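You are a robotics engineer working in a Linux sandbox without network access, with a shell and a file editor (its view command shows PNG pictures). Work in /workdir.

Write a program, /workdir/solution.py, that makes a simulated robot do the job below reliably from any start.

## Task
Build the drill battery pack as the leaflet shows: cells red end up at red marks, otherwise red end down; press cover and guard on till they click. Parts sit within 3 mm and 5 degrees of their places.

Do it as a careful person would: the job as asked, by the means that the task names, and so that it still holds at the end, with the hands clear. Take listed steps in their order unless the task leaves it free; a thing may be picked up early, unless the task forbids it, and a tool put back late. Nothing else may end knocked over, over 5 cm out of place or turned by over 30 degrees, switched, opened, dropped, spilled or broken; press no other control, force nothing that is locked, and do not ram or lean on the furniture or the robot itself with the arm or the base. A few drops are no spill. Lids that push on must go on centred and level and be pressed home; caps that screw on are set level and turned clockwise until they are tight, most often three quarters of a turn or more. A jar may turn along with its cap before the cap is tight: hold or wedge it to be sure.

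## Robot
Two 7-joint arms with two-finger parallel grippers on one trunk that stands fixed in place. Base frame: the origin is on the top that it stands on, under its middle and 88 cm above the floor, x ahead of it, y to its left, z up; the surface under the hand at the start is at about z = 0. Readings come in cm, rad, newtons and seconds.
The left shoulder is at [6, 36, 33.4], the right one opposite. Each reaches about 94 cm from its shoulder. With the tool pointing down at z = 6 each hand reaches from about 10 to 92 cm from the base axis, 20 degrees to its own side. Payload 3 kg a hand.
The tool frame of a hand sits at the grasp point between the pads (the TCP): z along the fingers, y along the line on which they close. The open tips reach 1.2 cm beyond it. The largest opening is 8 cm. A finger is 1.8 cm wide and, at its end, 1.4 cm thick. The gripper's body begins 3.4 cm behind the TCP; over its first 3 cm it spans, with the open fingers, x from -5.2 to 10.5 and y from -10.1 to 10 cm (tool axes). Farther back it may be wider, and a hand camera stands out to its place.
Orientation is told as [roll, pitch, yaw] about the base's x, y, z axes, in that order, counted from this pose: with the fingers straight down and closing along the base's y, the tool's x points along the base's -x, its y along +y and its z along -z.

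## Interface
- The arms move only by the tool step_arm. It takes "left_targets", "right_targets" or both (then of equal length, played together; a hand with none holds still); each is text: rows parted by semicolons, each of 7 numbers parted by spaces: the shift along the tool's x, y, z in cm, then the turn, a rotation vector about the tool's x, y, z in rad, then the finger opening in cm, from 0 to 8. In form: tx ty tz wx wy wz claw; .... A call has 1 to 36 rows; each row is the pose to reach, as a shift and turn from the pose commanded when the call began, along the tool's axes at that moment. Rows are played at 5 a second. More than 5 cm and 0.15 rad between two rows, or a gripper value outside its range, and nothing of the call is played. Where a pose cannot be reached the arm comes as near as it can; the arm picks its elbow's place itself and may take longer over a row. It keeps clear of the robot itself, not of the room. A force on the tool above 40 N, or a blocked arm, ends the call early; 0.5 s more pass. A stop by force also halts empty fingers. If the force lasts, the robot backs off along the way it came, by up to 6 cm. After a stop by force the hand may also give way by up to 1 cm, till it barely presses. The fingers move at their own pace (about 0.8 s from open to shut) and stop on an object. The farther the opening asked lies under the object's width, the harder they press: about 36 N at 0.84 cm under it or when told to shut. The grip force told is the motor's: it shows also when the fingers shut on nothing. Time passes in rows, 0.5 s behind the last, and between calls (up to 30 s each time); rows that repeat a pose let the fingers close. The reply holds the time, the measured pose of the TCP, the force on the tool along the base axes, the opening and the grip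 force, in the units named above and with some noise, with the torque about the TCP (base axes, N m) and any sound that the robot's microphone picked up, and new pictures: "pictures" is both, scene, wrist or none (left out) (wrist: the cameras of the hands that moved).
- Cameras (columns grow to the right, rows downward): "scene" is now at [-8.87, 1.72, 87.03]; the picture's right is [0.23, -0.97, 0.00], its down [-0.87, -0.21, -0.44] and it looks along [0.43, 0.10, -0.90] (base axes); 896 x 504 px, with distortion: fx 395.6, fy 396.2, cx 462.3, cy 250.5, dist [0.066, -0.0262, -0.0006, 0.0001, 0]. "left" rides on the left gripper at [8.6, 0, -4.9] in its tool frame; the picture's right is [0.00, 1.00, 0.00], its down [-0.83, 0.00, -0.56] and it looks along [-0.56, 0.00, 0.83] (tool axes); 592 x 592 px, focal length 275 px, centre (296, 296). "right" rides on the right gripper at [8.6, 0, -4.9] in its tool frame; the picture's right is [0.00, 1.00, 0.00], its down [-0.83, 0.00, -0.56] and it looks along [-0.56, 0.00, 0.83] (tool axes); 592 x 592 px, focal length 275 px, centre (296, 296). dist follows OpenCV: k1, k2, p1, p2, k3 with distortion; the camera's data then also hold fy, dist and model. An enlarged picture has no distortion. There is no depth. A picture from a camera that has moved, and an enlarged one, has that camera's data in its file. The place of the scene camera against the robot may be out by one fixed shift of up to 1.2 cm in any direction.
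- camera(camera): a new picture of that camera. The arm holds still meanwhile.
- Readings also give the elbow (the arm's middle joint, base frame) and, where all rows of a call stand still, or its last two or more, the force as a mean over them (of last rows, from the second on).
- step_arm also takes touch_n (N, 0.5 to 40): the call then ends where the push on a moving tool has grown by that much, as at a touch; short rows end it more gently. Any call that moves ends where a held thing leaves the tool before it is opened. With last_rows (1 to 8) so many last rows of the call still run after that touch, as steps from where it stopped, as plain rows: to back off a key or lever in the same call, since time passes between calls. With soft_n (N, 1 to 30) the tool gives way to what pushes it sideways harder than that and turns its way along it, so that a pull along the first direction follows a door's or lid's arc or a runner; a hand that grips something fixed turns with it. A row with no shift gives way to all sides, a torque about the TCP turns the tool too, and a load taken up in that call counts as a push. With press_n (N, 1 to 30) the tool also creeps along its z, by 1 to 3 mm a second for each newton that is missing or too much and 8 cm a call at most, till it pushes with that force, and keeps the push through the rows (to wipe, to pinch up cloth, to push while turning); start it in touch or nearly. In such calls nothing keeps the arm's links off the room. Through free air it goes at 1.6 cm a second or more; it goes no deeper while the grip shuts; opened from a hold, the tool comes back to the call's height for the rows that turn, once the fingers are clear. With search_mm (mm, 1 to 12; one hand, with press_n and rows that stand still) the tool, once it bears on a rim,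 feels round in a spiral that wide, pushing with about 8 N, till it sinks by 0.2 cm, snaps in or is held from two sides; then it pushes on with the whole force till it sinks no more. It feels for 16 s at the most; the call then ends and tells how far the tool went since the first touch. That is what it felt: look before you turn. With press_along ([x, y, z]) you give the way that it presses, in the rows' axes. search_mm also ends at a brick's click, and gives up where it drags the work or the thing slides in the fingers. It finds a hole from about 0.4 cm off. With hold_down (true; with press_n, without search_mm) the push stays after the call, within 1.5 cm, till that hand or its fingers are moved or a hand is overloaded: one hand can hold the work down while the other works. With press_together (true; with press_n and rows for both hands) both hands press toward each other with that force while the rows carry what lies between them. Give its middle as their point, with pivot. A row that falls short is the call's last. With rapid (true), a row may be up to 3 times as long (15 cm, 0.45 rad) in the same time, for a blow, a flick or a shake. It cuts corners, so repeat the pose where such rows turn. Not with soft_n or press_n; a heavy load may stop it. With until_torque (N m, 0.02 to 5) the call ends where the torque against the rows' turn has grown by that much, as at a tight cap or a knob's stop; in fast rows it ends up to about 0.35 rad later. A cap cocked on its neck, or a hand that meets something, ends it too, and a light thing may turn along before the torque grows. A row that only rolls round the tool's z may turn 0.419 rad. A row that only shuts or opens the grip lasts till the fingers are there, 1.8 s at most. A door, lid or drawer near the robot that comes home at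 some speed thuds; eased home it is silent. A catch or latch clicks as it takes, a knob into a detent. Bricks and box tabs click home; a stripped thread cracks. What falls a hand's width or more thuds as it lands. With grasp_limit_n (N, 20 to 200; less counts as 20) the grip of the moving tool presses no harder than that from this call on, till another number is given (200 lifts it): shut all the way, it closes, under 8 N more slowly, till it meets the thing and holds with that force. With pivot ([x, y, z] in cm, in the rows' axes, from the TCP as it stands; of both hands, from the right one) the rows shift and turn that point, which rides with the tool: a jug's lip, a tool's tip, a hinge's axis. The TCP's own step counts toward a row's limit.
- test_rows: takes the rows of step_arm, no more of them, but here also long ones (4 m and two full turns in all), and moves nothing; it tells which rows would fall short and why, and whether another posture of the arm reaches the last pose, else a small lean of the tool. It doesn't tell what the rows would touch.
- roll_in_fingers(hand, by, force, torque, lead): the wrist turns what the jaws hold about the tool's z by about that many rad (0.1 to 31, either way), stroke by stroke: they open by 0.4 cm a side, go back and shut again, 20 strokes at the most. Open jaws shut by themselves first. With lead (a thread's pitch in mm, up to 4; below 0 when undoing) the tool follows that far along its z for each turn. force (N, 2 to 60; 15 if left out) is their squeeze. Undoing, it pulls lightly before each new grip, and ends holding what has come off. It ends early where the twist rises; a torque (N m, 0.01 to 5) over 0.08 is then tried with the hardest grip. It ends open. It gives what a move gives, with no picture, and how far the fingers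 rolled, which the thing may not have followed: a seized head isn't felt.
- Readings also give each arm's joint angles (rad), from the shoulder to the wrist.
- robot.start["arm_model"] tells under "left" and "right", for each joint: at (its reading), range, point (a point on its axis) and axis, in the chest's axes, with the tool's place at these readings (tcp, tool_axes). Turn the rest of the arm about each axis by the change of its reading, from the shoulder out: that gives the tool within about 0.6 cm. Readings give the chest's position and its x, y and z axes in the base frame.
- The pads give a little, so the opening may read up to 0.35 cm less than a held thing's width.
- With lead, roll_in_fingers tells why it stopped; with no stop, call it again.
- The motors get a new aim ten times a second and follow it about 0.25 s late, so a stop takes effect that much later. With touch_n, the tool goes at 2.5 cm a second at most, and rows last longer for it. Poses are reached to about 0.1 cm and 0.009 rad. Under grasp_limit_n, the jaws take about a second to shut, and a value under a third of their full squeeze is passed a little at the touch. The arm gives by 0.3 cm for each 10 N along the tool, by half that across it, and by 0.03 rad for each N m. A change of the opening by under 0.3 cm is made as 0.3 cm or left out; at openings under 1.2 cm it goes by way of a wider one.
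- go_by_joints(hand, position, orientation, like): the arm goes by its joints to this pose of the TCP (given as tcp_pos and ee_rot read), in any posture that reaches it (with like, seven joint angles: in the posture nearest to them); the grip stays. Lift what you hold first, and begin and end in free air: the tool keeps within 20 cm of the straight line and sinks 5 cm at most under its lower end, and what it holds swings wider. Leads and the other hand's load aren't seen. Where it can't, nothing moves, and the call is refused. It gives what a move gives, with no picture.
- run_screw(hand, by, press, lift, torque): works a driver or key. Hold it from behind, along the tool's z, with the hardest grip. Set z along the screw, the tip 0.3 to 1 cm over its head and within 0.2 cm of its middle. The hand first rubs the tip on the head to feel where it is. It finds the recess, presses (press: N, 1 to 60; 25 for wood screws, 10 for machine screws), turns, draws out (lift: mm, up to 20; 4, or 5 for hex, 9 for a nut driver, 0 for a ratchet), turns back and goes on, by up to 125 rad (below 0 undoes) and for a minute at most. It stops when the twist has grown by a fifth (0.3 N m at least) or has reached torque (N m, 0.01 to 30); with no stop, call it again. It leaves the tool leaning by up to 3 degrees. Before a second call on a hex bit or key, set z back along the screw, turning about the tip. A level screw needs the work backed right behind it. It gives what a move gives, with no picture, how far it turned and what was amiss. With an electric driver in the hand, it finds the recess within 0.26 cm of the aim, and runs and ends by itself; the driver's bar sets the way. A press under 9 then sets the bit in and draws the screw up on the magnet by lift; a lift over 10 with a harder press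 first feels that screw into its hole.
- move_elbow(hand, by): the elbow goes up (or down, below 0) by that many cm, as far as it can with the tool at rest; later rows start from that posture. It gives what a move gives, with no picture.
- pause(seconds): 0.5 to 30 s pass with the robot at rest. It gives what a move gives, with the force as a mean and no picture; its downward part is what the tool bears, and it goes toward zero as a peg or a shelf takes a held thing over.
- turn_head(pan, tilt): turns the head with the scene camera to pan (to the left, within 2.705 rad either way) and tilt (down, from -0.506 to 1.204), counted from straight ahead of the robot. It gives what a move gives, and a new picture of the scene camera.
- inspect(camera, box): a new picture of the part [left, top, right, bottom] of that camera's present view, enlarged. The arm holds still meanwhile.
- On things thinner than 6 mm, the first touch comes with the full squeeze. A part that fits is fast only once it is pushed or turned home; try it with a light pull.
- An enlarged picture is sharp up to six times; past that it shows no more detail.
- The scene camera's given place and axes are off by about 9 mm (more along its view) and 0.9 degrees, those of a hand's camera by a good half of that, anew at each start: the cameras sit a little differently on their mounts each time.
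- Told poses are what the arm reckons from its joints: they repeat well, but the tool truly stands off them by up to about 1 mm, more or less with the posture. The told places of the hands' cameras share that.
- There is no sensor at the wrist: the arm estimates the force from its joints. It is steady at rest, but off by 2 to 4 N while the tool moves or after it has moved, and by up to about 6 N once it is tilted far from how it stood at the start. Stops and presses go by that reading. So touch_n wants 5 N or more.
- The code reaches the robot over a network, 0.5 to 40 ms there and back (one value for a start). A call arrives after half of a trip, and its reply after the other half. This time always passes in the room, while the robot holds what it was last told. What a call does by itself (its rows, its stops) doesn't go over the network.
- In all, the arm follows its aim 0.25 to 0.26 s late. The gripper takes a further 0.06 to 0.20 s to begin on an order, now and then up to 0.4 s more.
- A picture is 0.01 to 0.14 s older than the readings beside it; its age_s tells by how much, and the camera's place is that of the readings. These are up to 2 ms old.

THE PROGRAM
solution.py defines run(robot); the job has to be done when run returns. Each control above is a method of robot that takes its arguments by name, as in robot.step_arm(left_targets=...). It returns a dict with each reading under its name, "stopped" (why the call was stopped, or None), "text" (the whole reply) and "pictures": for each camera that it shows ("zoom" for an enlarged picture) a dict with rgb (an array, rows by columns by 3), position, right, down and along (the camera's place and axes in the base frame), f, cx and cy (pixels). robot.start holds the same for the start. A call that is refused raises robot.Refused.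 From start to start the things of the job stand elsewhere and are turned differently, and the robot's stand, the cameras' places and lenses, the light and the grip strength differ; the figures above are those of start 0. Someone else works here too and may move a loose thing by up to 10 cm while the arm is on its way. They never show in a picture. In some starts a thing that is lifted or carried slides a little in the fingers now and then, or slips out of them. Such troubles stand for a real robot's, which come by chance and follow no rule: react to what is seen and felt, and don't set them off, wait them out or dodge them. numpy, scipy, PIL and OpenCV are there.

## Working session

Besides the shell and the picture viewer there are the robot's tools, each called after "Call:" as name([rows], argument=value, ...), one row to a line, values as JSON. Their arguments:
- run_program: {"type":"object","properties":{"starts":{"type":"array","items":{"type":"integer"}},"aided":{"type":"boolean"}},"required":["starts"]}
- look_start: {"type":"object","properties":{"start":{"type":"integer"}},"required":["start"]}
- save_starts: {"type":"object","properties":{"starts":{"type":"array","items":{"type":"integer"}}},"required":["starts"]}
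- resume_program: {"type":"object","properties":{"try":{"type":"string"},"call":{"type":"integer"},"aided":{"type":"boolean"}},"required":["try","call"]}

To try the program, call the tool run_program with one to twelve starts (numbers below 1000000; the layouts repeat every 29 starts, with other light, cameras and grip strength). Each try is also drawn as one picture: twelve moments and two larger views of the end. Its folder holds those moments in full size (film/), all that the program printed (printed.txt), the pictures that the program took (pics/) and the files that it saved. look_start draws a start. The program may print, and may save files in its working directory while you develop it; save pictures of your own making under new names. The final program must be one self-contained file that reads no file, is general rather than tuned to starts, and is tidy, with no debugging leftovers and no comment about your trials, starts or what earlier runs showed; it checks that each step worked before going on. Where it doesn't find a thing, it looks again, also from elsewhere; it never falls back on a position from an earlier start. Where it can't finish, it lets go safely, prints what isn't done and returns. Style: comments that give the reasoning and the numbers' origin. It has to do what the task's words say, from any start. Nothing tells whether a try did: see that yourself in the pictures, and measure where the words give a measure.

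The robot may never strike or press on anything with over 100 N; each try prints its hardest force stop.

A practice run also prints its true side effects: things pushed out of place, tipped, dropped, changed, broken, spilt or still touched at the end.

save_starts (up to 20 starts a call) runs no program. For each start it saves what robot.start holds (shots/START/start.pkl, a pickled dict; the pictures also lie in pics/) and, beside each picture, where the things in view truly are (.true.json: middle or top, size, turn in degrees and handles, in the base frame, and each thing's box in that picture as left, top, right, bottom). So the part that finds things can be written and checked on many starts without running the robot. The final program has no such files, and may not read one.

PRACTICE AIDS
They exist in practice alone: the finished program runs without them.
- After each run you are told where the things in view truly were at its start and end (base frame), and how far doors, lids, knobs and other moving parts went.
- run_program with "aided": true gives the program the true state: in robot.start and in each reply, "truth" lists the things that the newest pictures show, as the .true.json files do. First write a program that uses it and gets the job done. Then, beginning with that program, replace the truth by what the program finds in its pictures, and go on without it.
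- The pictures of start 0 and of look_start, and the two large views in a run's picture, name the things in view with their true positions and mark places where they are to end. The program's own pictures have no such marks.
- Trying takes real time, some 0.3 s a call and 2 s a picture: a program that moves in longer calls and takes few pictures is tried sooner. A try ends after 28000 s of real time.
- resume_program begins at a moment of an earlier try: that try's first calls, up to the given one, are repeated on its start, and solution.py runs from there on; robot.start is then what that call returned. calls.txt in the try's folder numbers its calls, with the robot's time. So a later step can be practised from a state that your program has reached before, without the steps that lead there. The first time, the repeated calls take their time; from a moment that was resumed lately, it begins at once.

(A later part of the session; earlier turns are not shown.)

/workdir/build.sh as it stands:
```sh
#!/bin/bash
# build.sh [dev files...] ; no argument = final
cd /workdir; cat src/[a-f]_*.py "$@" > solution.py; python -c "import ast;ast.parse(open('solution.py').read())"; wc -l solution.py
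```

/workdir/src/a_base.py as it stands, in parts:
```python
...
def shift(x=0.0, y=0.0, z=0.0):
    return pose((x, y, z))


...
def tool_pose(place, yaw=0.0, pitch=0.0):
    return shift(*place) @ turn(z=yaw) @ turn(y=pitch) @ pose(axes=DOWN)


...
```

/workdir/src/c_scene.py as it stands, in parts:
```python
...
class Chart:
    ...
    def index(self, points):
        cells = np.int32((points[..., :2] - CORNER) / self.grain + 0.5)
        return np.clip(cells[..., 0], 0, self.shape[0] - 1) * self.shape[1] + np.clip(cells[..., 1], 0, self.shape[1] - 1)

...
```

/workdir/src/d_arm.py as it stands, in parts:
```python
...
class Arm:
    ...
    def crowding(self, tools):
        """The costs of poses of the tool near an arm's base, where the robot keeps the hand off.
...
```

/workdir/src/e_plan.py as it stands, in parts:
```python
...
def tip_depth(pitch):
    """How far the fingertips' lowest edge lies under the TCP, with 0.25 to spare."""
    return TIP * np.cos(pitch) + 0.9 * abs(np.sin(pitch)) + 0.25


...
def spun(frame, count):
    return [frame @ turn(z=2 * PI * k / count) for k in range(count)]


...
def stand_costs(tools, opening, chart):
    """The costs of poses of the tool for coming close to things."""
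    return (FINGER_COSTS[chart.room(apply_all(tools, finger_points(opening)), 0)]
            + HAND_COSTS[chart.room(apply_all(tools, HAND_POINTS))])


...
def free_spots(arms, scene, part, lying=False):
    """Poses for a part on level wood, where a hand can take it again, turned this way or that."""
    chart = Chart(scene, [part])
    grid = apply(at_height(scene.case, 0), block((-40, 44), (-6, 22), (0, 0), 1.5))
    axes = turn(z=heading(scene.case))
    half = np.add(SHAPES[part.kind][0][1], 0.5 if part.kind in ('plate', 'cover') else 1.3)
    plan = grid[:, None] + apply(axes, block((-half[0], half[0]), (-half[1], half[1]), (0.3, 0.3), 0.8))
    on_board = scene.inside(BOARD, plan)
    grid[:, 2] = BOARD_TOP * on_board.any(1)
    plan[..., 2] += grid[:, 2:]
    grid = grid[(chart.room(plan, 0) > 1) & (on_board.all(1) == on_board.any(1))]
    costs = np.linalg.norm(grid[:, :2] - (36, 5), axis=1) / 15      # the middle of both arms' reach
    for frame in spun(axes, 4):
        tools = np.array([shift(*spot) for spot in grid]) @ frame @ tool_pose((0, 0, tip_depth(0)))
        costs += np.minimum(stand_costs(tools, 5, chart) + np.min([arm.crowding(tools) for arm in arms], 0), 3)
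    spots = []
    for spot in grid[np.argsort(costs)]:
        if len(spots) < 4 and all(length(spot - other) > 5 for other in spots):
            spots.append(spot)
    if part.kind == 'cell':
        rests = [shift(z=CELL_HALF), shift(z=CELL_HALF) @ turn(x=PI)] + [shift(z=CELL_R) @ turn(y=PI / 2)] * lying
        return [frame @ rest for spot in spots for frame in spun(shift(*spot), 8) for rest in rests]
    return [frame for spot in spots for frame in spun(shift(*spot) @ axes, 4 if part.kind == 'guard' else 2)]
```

View /workdir/tmp/a.png

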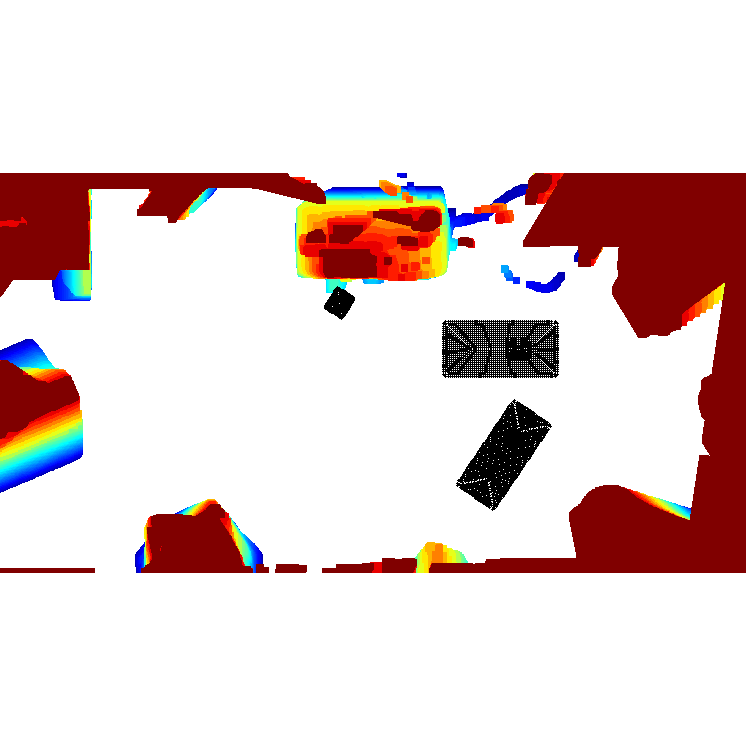

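```bash
cd /workdir && python - <<'E'
p='src/e_plan.py'; s=open(p).read()
a=s.index("    costs = np.linalg.norm(grid[:, :2] - (36, 5)"); b=s.index("    spots = []\n")
s=s[:a]+'''    turns = [np.array([shift(*spot) for spot in grid]) @ way @ tool_pose((0, 0, tip_depth(0))) for way in spun(axes, 4)]
    costs = np.minimum([stand_costs(tools, 5, chart) + np.min([arm.crowding(tools) for arm in arms], 0) for tools in turns], 3)
    costs = 3 * costs.min(0) + costs.sum(0) + np.linalg.norm(grid[:, :2] - (36, 5), axis=1) / 15    # midway between the arms
'''+s[b:]
open(p,'w').write(s)
E
(timeout 560 python t_plan.py 32 49 42 51 52 136 0 35 36 > tmp/p0.txt 2>&1 & timeout 560 python t_plan.py 43 48 55 56 57 30 34 > tmp/p1.txt 2>&1; wait); cat tmp/p0.txt tmp/p1.txt | grep -v cell | cut -c1-170
```

```text
3 16s
   -- 7s
   15.4 guard (44,14 lying) R c5.8 tilt0.45 yaw14 gap2.6 -> R c0.4 tilt0.45 yaw0 [4s]
     aside at [39.5 -8.5  0.9]
20 14s
     aside at [36.6 11.   3. ]
   17.2 guard (44,15 lying) R c7.0 tilt0.45 yaw-16 gap8.0 -> R c4.0 tilt0.45 yaw90 [6s]
     aside at [46.9 35.   0. ]
   -- 0s
13 20s
     aside at [36.5 17.   3. ]
   -- 8s
   12.0 guard (43,17) L c7.8 tilt0.65 yaw-155 -> L c0.1 tilt0.65 yaw0 [4s]
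22 12s
   9.7 guard (43,9) L c5.4 tilt0.25 yaw-13 gap8.0 -> L c0.0 tilt0.25 yaw-90 [9s]
     aside at [ 29.2 -25.    0. ]
   -- 0s
23 13s
   7.5 guard (41,14) L c2.6 tilt0.45 yaw-148 gap8.0 -> L c0.1 tilt0.45 yaw-90 [9s]
     aside at [ 29.2 -17.5   0.9]
   -- 0s
20 16s
   -- 7s
   15.8 guard (44,15 lying) R c6.9 tilt0.45 yaw-16 gap2.6 -> R c0.7 tilt0.45 yaw-90 [3s]
     aside at [ 39.5 -10.    0.9]
0 18s
   -- 9s
   9.7 guard (42,5) R c3.3 tilt0.25 yaw34 gap2.6 -> R c0.2 tilt0.25 yaw0 [5s]
     aside at [39.5 -8.5  0.9]
6 12s
   -- 5s
   6.4 guard (43,21) R c4.0 tilt0.65 yaw177 -> R c0.7 tilt0.65 yaw0 [3s]
7 9s
   -- 2s
   4.6 guard (24,17) R c3.6 tilt0.25 yaw92 -> R c0.7 tilt0.25 yaw180 [2s]
14 12s
   16.1 guard (21,30 lying) R c7.5 tilt0.65 yaw-64 gap8.0 -> R c1.5 tilt0.65 yaw180 [7s]
     aside at [48.3 33.5  0. ]
   -- 0s
19 16s
   -- 8s
   11.0 guard (22,37) L c8.1 tilt0.75 yaw33 -> L c0.7 tilt0.75 yaw0 [5s]
26 12s
   7.2 guard (23,26) R c1.8 tilt0.25 yaw158 gap8.0 -> R c1.2 tilt0.25 yaw-90 [8s]
     aside at [36.5  0.5  0.9]
   -- 0s
27 15s
   -- 7s
   16.3 guard (19,28 lying) R c8.0 tilt0.45 yaw170 gap8.0 -> R c0.6 tilt0.45 yaw-90 [3s]
     aside at [36.6 -5.6  0.9]
28 59s
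   -- 7s
   SHOVE guard [20.5 31.2  0.8] by [-3.5  -6.06  0.  ] R c1.0 tilt0.35 yaw150 gap0.0 tcp (array([24.5, 37.9,  2.8]), array([-0.5 , -0.87,  0.  ])) [44s]
   18.1 guard (17,25 lying) R c9.7 tilt0.45 yaw102 gap8.0 -> R c0.7 tilt0.45 yaw-90 [4s]
     aside at [ 39.6 -10.    0.9]
1 10s
   -- 4s
   6.3 guard (21,29) R c4.7 tilt0.45 yaw-178 -> R c0.7 tilt0.45 yaw-180 [4s]
5 11s
   -- 5s
   7.7 guard (44,44 lying) L c1.4 tilt0.25 yaw-167 gap2.6 -> L c0.0 tilt0.25 yaw0 [2s]
     aside at [26.3 -8.5  0.9]
```

```bash
cd /workdir; ./build.sh src/dev_hooks.py
```

```text
1822 solution.py
```

Call:
run_program(starts=[148,165,159,173,171,172,167,158])

```text
start 148: the program ran to its end; ended at 579 s after 309 calls; force stops 0; side effects: none; picture: runs/029_start148/film.png
truly, at the start (base frame, cm): pack cell middle [32.3, 44.8, 3.1], turned -90.0 degrees; pack cell middle [32.3, 39.6, 3.1], turned 90.0 degrees; pack cell middle [32.3, 34.4, 3.1], turned -90.0 degrees; pack cell middle [32.3, 29.2, 3.1], turned -90.0 degrees; pack cell middle [32.3, 24.0, 3.1], turned 90.0 degrees; pack cell middle [38.5, 44.8, 3.1], turned -90.0 degrees; pack cell middle [38.5, 39.6, 3.1], turned -90.0 degrees; pack cell middle [38.5, 34.4, 3.1], turned 90.0 degrees; pack cell middle [38.5, 29.2, 3.1], turned 90.0 degrees; pack cell middle [36.4, 20.0, 3.1], turned -80.0 degrees; link plate middle [22.8, -16.3, 3.2], turned 88.0 degrees; pack cover middle [37.9, -6.1, 4.5], turned 83.0 degrees; contact guard middle [44.5, 13.7, 1.3], turned -65.0 degrees; tire inflator air chuck middle [54.0, 2.0, 14.3], turned -90.0 degrees; tire inflator plug middle [69.7, 15.0, 20.0], turned -90.0 degrees; tire inflator middle [53.8, 10.0, 8.2], turned -90.0 degrees
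truly, at the end (base frame, cm): link plate middle [27.8, 13.0, 7.8], turned -90.0 degrees; pack cover middle [27.8, 12.9, 5.7], turned -90.0 degrees; contact guard middle [44.6, 13.7, 1.3], turned -64.0 degrees; tire inflator air chuck middle [54.0, 2.0, 14.3], turned -90.0 degrees; tire inflator pressure dial middle [47.2, 15.5, 6.0], turned to 0.0 degrees (shut 0.0, open 120.0); tire inflator start button middle [47.9, 10.0, 4.8], slid to -0.0 (shut 0.0, open 0.4); battery case middle [27.8, 12.9, 3.8], turned -90.0 degrees; battery job board middle [31.8, 12.9, 0.8], turned -90.0 degrees; tire inflator middle [53.8, 10.0, 8.2], turned -90.0 degrees; arbor press lever middle [59.9, -37.3, 35.0], turned to -0.0 degrees (shut 0.0, open 110.0); tire inflator plug middle [69.7, 15.0, 20.0], turned -90.0 degrees; bench vise moving jaw middle [34.0, -73.4, 8.7], slid to 0.0 (shut -4.0, open 5.9)
truly, parts that move: tire inflator pressure dial turns from 0 (shut) to 120 (open) degrees: 0 at the start, 0 to 0 on the way, 0 at the end; tire inflator start button slides from 0 (shut) to 4 (open) mm: -0 at the start, -0 to -0 on the way, -0 at the end; hydraulic press ram slides from 0 (shut) to 70 (open) mm: 0 at the start, 0 to 0 on the way, 0 at the end; arbor press lever turns from 0 (shut) to 110 (open) degrees: -0 at the start, -0 to -0 on the way, -0 at the end; bench vise moving jaw slides from -40 (shut) to 59 (open) mm: 0 at the start, 0 to 0 on the way, 0 at the end
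Trouble: the cell slipped out of the right hand.
Trouble: the cover is not where it was.
Trouble: the right hand touched something on its way to the guard.
Trouble: the left hand touched something on its way to the guard.
Trouble: the left hand has no clear way.
Trouble: the left hand has no clear way.
Trouble: the left hand has no clear way.
Trouble: the left hand has no clear way.
Trouble: the left hand has no clear way.
Trouble: the left hand has no clear way.
Trouble: the left hand has no clear way.
Not done: the guard.

start 165: the program ran to its end; ended at 679 s after 370 calls; force stops 0; side effects: inflator target was changed; picture: runs/029_start165/film.png
truly, at the start (base frame, cm): pack cell middle [32.3, 44.8, 3.1], turned -90.0 degrees; pack cell middle [32.3, 39.6, 3.1], turned 90.0 degrees; pack cell middle [29.3, 35.7, 3.1], turned 129.0 degrees; pack cell middle [32.3, 29.2, 3.1], turned -90.0 degrees; pack cell middle [32.3, 24.0, 3.1], turned 90.0 degrees; pack cell middle [37.3, 49.0, 2.2], turned 109.0 degrees; pack cell middle [46.3, 40.9, 1.1], turned 91.0 degrees; pack cell middle [38.5, 34.4, 3.1], turned 90.0 degrees; pack cell middle [38.5, 29.2, 3.1], turned 90.0 degrees; pack cell middle [46.2, 23.8, 1.1], turned -90.0 degrees; link plate middle [21.6, -9.7, 3.2], turned -34.0 degrees; pack cover middle [37.4, -9.2, 4.5], turned -90.0 degrees; contact guard middle [44.4, 14.9, 1.3], turned -33.0 degrees; tire inflator air chuck middle [54.0, 2.0, 14.3], turned -90.0 degrees; tire inflator middle [53.8, 10.0, 8.2], turned -90.0 degrees; hydraulic press ram middle [57.0, 72.0, 26.8], slid to 0.0 (shut 0.0, open 7.0)
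truly, at the end (base frame, cm): link plate middle [27.8, 12.8, 7.8], turned -90.0 degrees; pack cover middle [27.7, 12.8, 5.7], turned -90.0 degrees; contact guard middle [33.7, -8.4, 1.7], turned 178.0 degrees; arbor press lever middle [59.9, -37.3, 35.0], turned to -0.0 degrees (shut 0.0, open 110.0); hydraulic press ram middle [57.0, 72.0, 26.8], slid to 0.0 (shut 0.0, open 7.0); bench vise moving jaw middle [34.0, -73.4, 8.7], slid to 0.0 (shut -4.0, open 5.9)
truly, parts that move: hydraulic press ram slides from 0 (shut) to 70 (open) mm: 0 at the start, 0 to 0 on the way, 0 at the end; tire inflator start button slides from 0 (shut) to 4 (open) mm: -0 at the start, -0 to -0 on the way, -0 at the end; tire inflator pressure dial turns from 0 (shut) to 120 (open) degrees: 0 at the start, 0 to 10.7 on the way, 10.7 at the end; arbor press lever turns from 0 (shut) to 110 (open) degrees: -0 at the start, -0 to -0 on the way, -0 at the end; arbor press ram slides from 0 (shut) to 60 (open) mm: -0 at the start, -0 to -0 on the way, -0 at the end; bench vise moving jaw slides from -40 (shut) to 59 (open) mm: 0 at the start, 0 to 0 on the way, 0 at the end
Trouble: the cell slipped out of the right hand.
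Trouble: there is no room to take the cell this way.
Trouble: the plate slipped out of the left hand.
Trouble: the guard does not stay put in the right hand.
Trouble: the guard met something before it was down.
Trouble: the guard met something before it was down.
Trouble: the right hand has no room to set the guard down.
Trouble: the right hand has no room to set the guard down.
Trouble: the right hand has no room to set the guard down.
Trouble: the right hand has no room to set the guard down.
Trouble: the right hand has no room to set the guard down.
Not done: the guard.

start 159: the program ran to its end; ended at 501 s after 279 calls; force stops 0; side effects: none; picture: runs/029_start159/film.png
truly, at the start (base frame, cm): pack cell middle [28.7, 49.4, 2.2], turned 60.0 degrees; pack cell middle [32.3, 39.6, 3.1], turned 90.0 degrees; pack cell middle [28.6, 33.6, 3.1], turned 131.0 degrees; pack cell middle [32.3, 29.2, 3.1], turned -90.0 degrees; pack cell middle [32.3, 24.0, 3.1], turned 90.0 degrees; pack cell middle [35.5, 48.9, 2.2], turned -100.0 degrees; pack cell middle [46.2, 42.5, 1.1], turned 88.0 degrees; pack cell middle [38.5, 34.4, 3.1], turned 90.0 degrees; pack cell middle [38.5, 29.2, 3.1], turned 90.0 degrees; pack cell middle [40.4, 18.5, 3.1], turned -55.0 degrees; link plate middle [19.4, -11.0, 3.0], turned -26.0 degrees; pack cover middle [37.4, -9.2, 4.5], turned -90.0 degrees; contact guard middle [20.3, 29.8, 1.6], turned 32.0 degrees; tire inflator air chuck middle [54.0, 2.0, 14.3], turned -90.0 degrees; tire inflator plug middle [69.7, 15.0, 20.0], turned -90.0 degrees; tire inflator middle [53.8, 10.0, 8.2], turned -90.0 degrees
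truly, at the end (base frame, cm): link plate middle [27.8, 13.0, 7.8], turned -90.0 degrees; pack cover middle [27.8, 13.0, 5.7], turned -90.0 degrees; contact guard middle [27.8, 10.4, 10.1], turned 90.0 degrees; arbor press lever middle [59.9, -37.3, 35.0], turned to -0.0 degrees (shut 0.0, open 110.0); hydraulic press ram middle [57.0, 72.0, 26.8], slid to 0.0 (shut 0.0, open 7.0); bench vise moving jaw middle [34.0, -73.4, 8.7], slid to 0.0 (shut -4.0, open 5.9)
truly, parts that move: tire inflator pressure dial turns from 0 (shut) to 120 (open) degrees: 0 at the start, 0 to 0 on the way, 0 at the end; tire inflator start button slides from 0 (shut) to 4 (open) mm: -0 at the start, -0 to -0 on the way, -0 at the end; hydraulic press ram slides from 0 (shut) to 70 (open) mm: 0 at the start, 0 to 0 on the way, 0 at the end; arbor press lever turns from 0 (shut) to 110 (open) degrees: -0 at the start, -0 to -0 on the way, -0 at the end; bench vise moving jaw slides from -40 (shut) to 59 (open) mm: 0 at the start, 0 to 0 on the way, 0 at the end; measuring drawer slides from 0 (shut) to 352 (open) mm: 0 at the start, 0 to 0 on the way, 0 at the end; locks drawer slides from 0 (shut) to 352 (open) mm: 0 at the start, 0 to 0 on the way, 0 at the end
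The pack is built.

start 173: the program ran to its end; ended at 776 s after 328 calls; force stops 0; side effects: none; picture: runs/029_start173/film.png
truly, at the start (base frame, cm): pack cell middle [32.3, 44.8, 3.1], turned -90.0 degrees; pack cell middle [32.3, 39.6, 3.1], turned 90.0 degrees; pack cell middle [32.3, 34.4, 3.1], turned -90.0 degrees; pack cell middle [32.3, 29.2, 3.1], turned -90.0 degrees; pack cell middle [32.3, 24.0, 3.1], turned 90.0 degrees; pack cell middle [38.5, 44.8, 3.1], turned -90.0 degrees; pack cell middle [38.5, 39.6, 3.1], turned -90.0 degrees; pack cell middle [38.5, 34.4, 3.1], turned 90.0 degrees; pack cell middle [38.5, 29.2, 3.1], turned 90.0 degrees; pack cell middle [39.9, 20.9, 3.1], turned -53.0 degrees; link plate middle [18.6, -10.6, 3.0], turned 33.0 degrees; pack cover middle [37.4, -9.2, 4.5], turned -90.0 degrees; contact guard middle [20.2, 31.2, 1.5], turned 29.0 degrees; tire inflator air chuck middle [54.0, 2.0, 14.3], turned -90.0 degrees; tire inflator plug middle [69.7, 15.0, 20.0], turned -90.0 degrees; tire inflator middle [53.8, 10.0, 8.2], turned -90.0 degrees
truly, at the end (base frame, cm): pack cell middle [25.7, 7.7, 3.4], turned 61.0 degrees; pack cell middle [25.7, 15.7, 3.4], turned 88.0 degrees; pack cell middle [25.7, 10.4, 3.4], turned -120.0 degrees; pack cell middle [25.7, 13.0, 3.4], turned -77.0 degrees; pack cell middle [25.8, 18.3, 3.4], turned -172.0 degrees; link plate middle [27.8, 13.0, 7.8], turned -90.0 degrees; pack cover middle [27.8, 13.0, 5.7], turned -90.0 degrees; contact guard middle [17.7, 27.8, 0.8], turned 52.0 degrees; arbor press lever middle [59.9, -37.3, 35.0], turned to -0.0 degrees (shut 0.0, open 110.0); hydraulic press ram middle [57.0, 72.0, 26.8], slid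 to 0.0 (shut 0.0, open 7.0); bench vise moving jaw middle [34.0, -73.4, 8.7], slid to 0.0 (shut -4.0, open 5.9)
truly, parts that move: tire inflator pressure dial turns from 0 (shut) to 120 (open) degrees: 0 at the start, 0 to 0 on the way, 0 at the end; tire inflator start button slides from 0 (shut) to 4 (open) mm: -0 at the start, -0 to -0 on the way, -0 at the end; arbor press lever turns from 0 (shut) to 110 (open) degrees: -0 at the start, -0 to -0 on the way, -0 at the end; hydraulic press ram slides from 0 (shut) to 70 (open) mm: 0 at the start, 0 to 0 on the way, 0 at the end; bench vise moving jaw slides from -40 (shut) to 59 (open) mm: 0 at the start, 0 to 0 on the way, 0 at the end; locks drawer slides from 0 (shut) to 352 (open) mm: 0 at the start, 0 to 0 on the way, 0 at the end
Trouble: the left hand has no room to set the cell down.
Trouble: the right hand was stopped on its way up.
Trouble: the right hand was stopped on its way up.
Trouble: the right hand was stopped on its way up.
Trouble: the right hand was stopped on its way up.
Trouble: no hand can take the guard.
Trouble: no hand can take the guard.
Trouble: no hand can take the guard.
Trouble: no hand can take the guard.
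Not done: the guard.

start 171: the program ran to its end; ended at 781 s after 436 calls; force stops 0; side effects: none; picture: runs/029_start171/film.png
truly, at the start (base frame, cm): pack cell middle [32.3, 44.8, 3.1], turned -90.0 degrees; pack cell middle [32.3, 39.6, 3.1], turned 90.0 degrees; pack cell middle [32.3, 34.4, 3.1], turned -90.0 degrees; pack cell middle [32.3, 29.2, 3.1], turned -90.0 degrees; pack cell middle [32.3, 24.0, 3.1], turned 90.0 degrees; pack cell middle [42.9, 45.3, 3.1], turned -130.0 degrees; pack cell middle [44.3, 35.6, 2.2], turned -136.0 degrees; pack cell middle [38.5, 34.4, 3.1], turned 90.0 degrees; pack cell middle [38.5, 29.2, 3.1], turned 90.0 degrees; pack cell middle [45.3, 15.3, 1.1], turned -86.0 degrees; link plate middle [21.9, -6.7, 3.2], turned -153.0 degrees; pack cover middle [37.4, -17.1, 4.5], turned 101.0 degrees; contact guard middle [23.5, 26.4, 1.7], turned 68.0 degrees; tire inflator air chuck middle [54.0, 2.0, 14.3], turned -90.0 degrees; tire inflator plug middle [69.7, 15.0, 20.0], turned -90.0 degrees; tire inflator middle [53.8, 10.0, 8.2], turned -90.0 degrees
truly, at the end (base frame, cm): link plate middle [27.7, 13.1, 7.8], turned -90.0 degrees; pack cover middle [27.8, 13.1, 5.7], turned -90.0 degrees; contact guard middle [27.8, 10.5, 10.1], turned -90.0 degrees; arbor press lever middle [59.9, -37.3, 35.0], turned to -0.0 degrees (shut 0.0, open 110.0); hydraulic press ram middle [57.0, 72.0, 26.8], slid to 0.0 (shut 0.0, open 7.0); bench vise moving jaw middle [34.0, -73.4, 8.7], slid to 0.0 (shut -4.0, open 5.9); battery pack leaflet middle [22.1, 72.9, 13.3], turned -61.0 degrees
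truly, parts that move: tire inflator pressure dial turns from 0 (shut) to 120 (open) degrees: 0 at the start, 0 to 0 on the way, -0 at the end; tire inflator start button slides from 0 (shut) to 4 (open) mm: -0 at the start, -0 to -0 on the way, -0 at the end; hydraulic press ram slides from 0 (shut) to 70 (open) mm: 0 at the start, 0 to 0 on the way, 0 at the end; arbor press lever turns from 0 (shut) to 110 (open) degrees: -0 at the start, -0 to -0 on the way, -0 at the end; bench vise moving jaw slides from -40 (shut) to 59 (open) mm: 0 at the start, 0 to 0 on the way, 0 at the end
Trouble: the cell slipped out of the right hand.
Trouble: the cell is not where it was.
Trouble: the cell is not where it was.
Trouble: there is no cell to be seen.
Trouble: the cell is not where it was.
Trouble: there is no room to take the plate this way.
The pack is built.

start 172: the program ran to its end; ended at 439 s after 252 calls; force stops 0; side effects: none; picture: runs/029_start172/film.png
truly, at the start (base frame, cm): pack cell middle [32.3, 44.8, 3.1], turned -90.0 degrees; pack cell middle [32.3, 39.6, 3.1], turned 90.0 degrees; pack cell middle [32.3, 34.4, 3.1], turned -90.0 degrees; pack cell middle [32.3, 29.2, 3.1], turned -90.0 degrees; pack cell middle [32.3, 24.0, 3.1], turned 90.0 degrees; pack cell middle [38.5, 44.8, 3.1], turned -90.0 degrees; pack cell middle [41.5, 39.5, 3.1], turned -135.0 degrees; pack cell middle [38.5, 34.4, 3.1], turned 90.0 degrees; pack cell middle [38.5, 29.2, 3.1], turned 90.0 degrees; pack cell middle [40.0, 17.1, 3.1], turned 3.0 degrees; link plate middle [19.2, -7.8, 3.0], turned -43.0 degrees; pack cover middle [37.4, -9.2, 4.5], turned -90.0 degrees; contact guard middle [19.3, 28.2, 1.2], turned 86.0 degrees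; tire inflator air chuck middle [54.0, 2.0, 14.3], turned -90.0 degrees; hydraulic press ram middle [57.0, 72.0, 26.8], slid to 0.0 (shut 0.0, open 7.0); ball pressurizer cap middle [65.0, 37.0, 22.8], turned 90.0 degrees
truly, at the end (base frame, cm): pack cell middle [25.8, 7.7, 3.4], turned -151.0 degrees; pack cell middle [25.7, 15.7, 3.4], turned 92.0 degrees; pack cell middle [25.7, 10.4, 3.4], turned 29.0 degrees; pack cell middle [25.7, 13.0, 3.4], turned 144.0 degrees; pack cell middle [25.8, 18.3, 3.4], turned -133.0 degrees; link plate middle [27.8, 13.0, 7.8], turned -90.0 degrees; pack cover middle [27.8, 13.1, 5.7], turned -90.0 degrees; contact guard middle [18.9, 27.2, 1.2], turned 85.0 degrees; arbor press lever middle [59.9, -37.3, 35.0], turned to -0.0 degrees (shut 0.0, open 110.0); hydraulic press ram middle [57.0, 72.0, 26.8], slid to 0.0 (shut 0.0, open 7.0); bench vise moving jaw middle [34.0, -73.4, 8.7], slid to 0.0 (shut -4.0, open 5.9)
truly, parts that move: hydraulic press ram slides from 0 (shut) to 70 (open) mm: 0 at the start, 0 to 0 on the way, 0 at the end; tire inflator start button slides from 0 (shut) to 4 (open) mm: -0 at the start, -0 to -0 on the way, -0 at the end; tire inflator pressure dial turns from 0 (shut) to 120 (open) degrees: 0 at the start, 0 to 0 on the way, 0 at the end; arbor press lever turns from 0 (shut) to 110 (open) degrees: -0 at the start, -0 to -0 on the way, -0 at the end; bench vise moving jaw slides from -40 (shut) to 59 (open) mm: 0 at the start, 0 to 0 on the way, 0 at the end; locks drawer slides from 0 (shut) to 352 (open) mm: 0 at the start, 0 to 0 on the way, 0 at the end
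Trouble: the right hand was stopped on its way up.
Trouble: the right hand was stopped on its way up.
Trouble: the right hand was stopped on its way up.
Trouble: the right hand was stopped on its way up.
Trouble: the right hand was stopped on its way up.
Trouble: the right hand was stopped on its way up.
Trouble: the right hand was stopped on its way up.
Trouble: the right hand was stopped on its way up.
Not done: the guard.

start 167: the program ran to its end; ended at 406 s after 223 calls; force stops 0; side effects: none; picture: runs/029_start167/film.png
truly, at the start (base frame, cm): pack cell middle [36.0, 49.3, 2.2], turned 142.0 degrees; pack cell middle [32.3, 39.6, 3.1], turned 90.0 degrees; pack cell middle [32.3, 34.4, 3.1], turned -90.0 degrees; pack cell middle [32.3, 29.2, 3.1], turned -90.0 degrees; pack cell middle [32.3, 24.0, 3.1], turned 90.0 degrees; pack cell middle [38.5, 44.8, 3.1], turned -90.0 degrees; pack cell middle [38.5, 39.6, 3.1], turned -90.0 degrees; pack cell middle [38.5, 34.4, 3.1], turned 90.0 degrees; pack cell middle [38.5, 29.2, 3.1], turned 90.0 degrees; pack cell middle [35.0, 16.8, 3.1], turned 157.0 degrees; link plate middle [23.7, -4.5, 3.2], turned 33.0 degrees; pack cover middle [37.4, -9.2, 4.5], turned -90.0 degrees; contact guard middle [42.7, 8.7, 1.7], turned 60.0 degrees; tire inflator air chuck middle [54.0, 2.0, 14.3], turned -90.0 degrees; tire inflator plug middle [69.7, 15.0, 20.0], turned -90.0 degrees; tire inflator middle [53.8, 10.0, 8.2], turned -90.0 degrees
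truly, at the end (base frame, cm): pack cell middle [25.8, 7.6, 3.5], turned 141.0 degrees; pack cell middle [25.8, 15.5, 3.5], turned 44.0 degrees; pack cell middle [30.0, 10.2, 3.5], turned -89.0 degrees; pack cell middle [29.9, 15.5, 3.5], turned -31.0 degrees; pack cell middle [30.0, 18.1, 3.5], turned 57.0 degrees; pack cell middle [25.8, 10.2, 3.5], turned 91.0 degrees; pack cell middle [25.8, 12.9, 3.5], turned -77.0 degrees; pack cell middle [29.9, 7.6, 3.5], turned 92.0 degrees; pack cell middle [30.0, 12.9, 3.5], turned 90.0 degrees; pack cell middle [25.8, 18.1, 3.5], turned -154.0 degrees; link plate middle [23.7, -4.6, 3.2], turned 33.0 degrees; pack cover middle [37.4, -9.3, 4.5], turned -90.0 degrees; contact guard middle [28.9, -26.3, 0.8], turned 1.0 degrees; arbor press lever middle [59.9, -37.3, 35.0], turned to -0.0 degrees (shut 0.0, open 110.0); hydraulic press ram middle [57.0, 72.0, 26.8], slid to 0.0 (shut 0.0, open 7.0); bench vise moving jaw middle [34.0, -73.4, 8.7], slid to 0.0 (shut -4.0, open 5.9)
truly, parts that move: tire inflator start button slides from 0 (shut) to 4 (open) mm: -0 at the start, -0 to -0 on the way, -0 at the end; tire inflator pressure dial turns from 0 (shut) to 120 (open) degrees: 0 at the start, 0 to 0 on the way, 0 at the end; arbor press lever turns from 0 (shut) to 110 (open) degrees: -0 at the start, -0 to -0 on the way, -0 at the end; hydraulic press ram slides from 0 (shut) to 70 (open) mm: 0 at the start, 0 to 0 on the way, 0 at the end; spanners drawer slides from 0 (shut) to 352 (open) mm: 0 at the start, 0 to 0 on the way, 0 at the end; bench vise moving jaw slides from -40 (shut) to 59 (open) mm: 0 at the start, 0 to 0 on the way, 0 at the end
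Trouble: the left hand has no room to set the guard down.
Trouble: the left hand has no room to set the guard down.
Trouble: the left hand has no room to set the guard down.
Trouble: the left hand has no room to set the guard down.
Trouble: the left hand has no room to set the guard down.
Trouble: the left hand has no room to set the guard down.
Trouble: the left hand has no room to set the guard down.
Trouble: the left hand has no room to set the guard down.
Not done: the plate, the cover, the guard.

start 158: the program ran to its end; ended at 595 s after 314 calls; force stops 0; side effects: none; picture: runs/029_start158/film.png
truly, at the start (base frame, cm): pack cell middle [30.2, 51.2, 1.1], turned 0.0 degrees; pack cell middle [32.3, 39.6, 3.1], turned 90.0 degrees; pack cell middle [32.3, 34.4, 3.1], turned -90.0 degrees; pack cell middle [32.3, 29.2, 3.1], turned -90.0 degrees; pack cell middle [32.3, 24.0, 3.1], turned 90.0 degrees; pack cell middle [36.8, 51.5, 1.1], turned -1.0 degrees; pack cell middle [44.2, 40.6, 2.2], turned -47.0 degrees; pack cell middle [38.5, 34.4, 3.1], turned 90.0 degrees; pack cell middle [38.5, 29.2, 3.1], turned 90.0 degrees; pack cell middle [38.5, 24.0, 3.1], turned -90.0 degrees; link plate middle [23.5, -11.9, 3.2], turned 136.0 degrees; pack cover middle [37.4, -9.2, 4.5], turned -90.0 degrees; contact guard middle [42.9, 17.2, 1.7], turned -65.0 degrees; tire inflator air chuck middle [54.0, 2.0, 14.3], turned -90.0 degrees; tire inflator plug middle [69.7, 15.0, 20.0], turned -90.0 degrees; hydraulic press ram middle [57.0, 72.0, 26.8], slid to 0.0 (shut 0.0, open 7.0)
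truly, at the end (base frame, cm): pack cover middle [27.8, 13.1, 5.7], turned -90.0 degrees; contact guard middle [26.3, -8.4, 1.7], turned 81.0 degrees; arbor press lever middle [59.9, -37.3, 35.0], turned to -0.0 degrees (shut 0.0, open 110.0); hydraulic press ram middle [57.0, 72.0, 26.8], slid to 0.0 (shut 0.0, open 7.0); bench vise moving jaw middle [34.0, -73.4, 8.7], slid to 0.0 (shut -4.0, open 5.9)
truly, parts that move: hydraulic press ram slides from 0 (shut) to 70 (open) mm: 0 at the start, 0 to 0 on the way, 0 at the end; tire inflator start button slides from 0 (shut) to 4 (open) mm: -0 at the start, -0 to -0 on the way, -0 at the end; tire inflator pressure dial turns from 0 (shut) to 120 (open) degrees: 0 at the start, 0 to 0 on the way, 0 at the end; measuring drawer slides from 0 (shut) to 352 (open) mm: 0 at the start, 0 to 0 on the way, 0 at the end; arbor press lever turns from 0 (shut) to 110 (open) degrees: -0 at the start, -0 to -0 on the way, -0 at the end; bench vise moving jaw slides from -40 (shut) to 59 (open) mm: 0 at the start, 0 to 0 on the way, 0 at the end
Trouble: there is no room to take the cell this way.
Trouble: the left hand has no clear way.
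Trouble: the guard cannot be made out in the left hand.
Trouble: the left hand has no room to set the guard down.
Trouble: the left hand has no room to set the guard down.
Trouble: the left hand has no room to set the guard down.
Trouble: the left hand has no room to set the guard down.
Trouble: the left hand has no room to set the guard down.
Trouble: the left hand has no room to set the guard down.
Trouble: the left hand has no room to set the guard down.
Not done: the guard.
```

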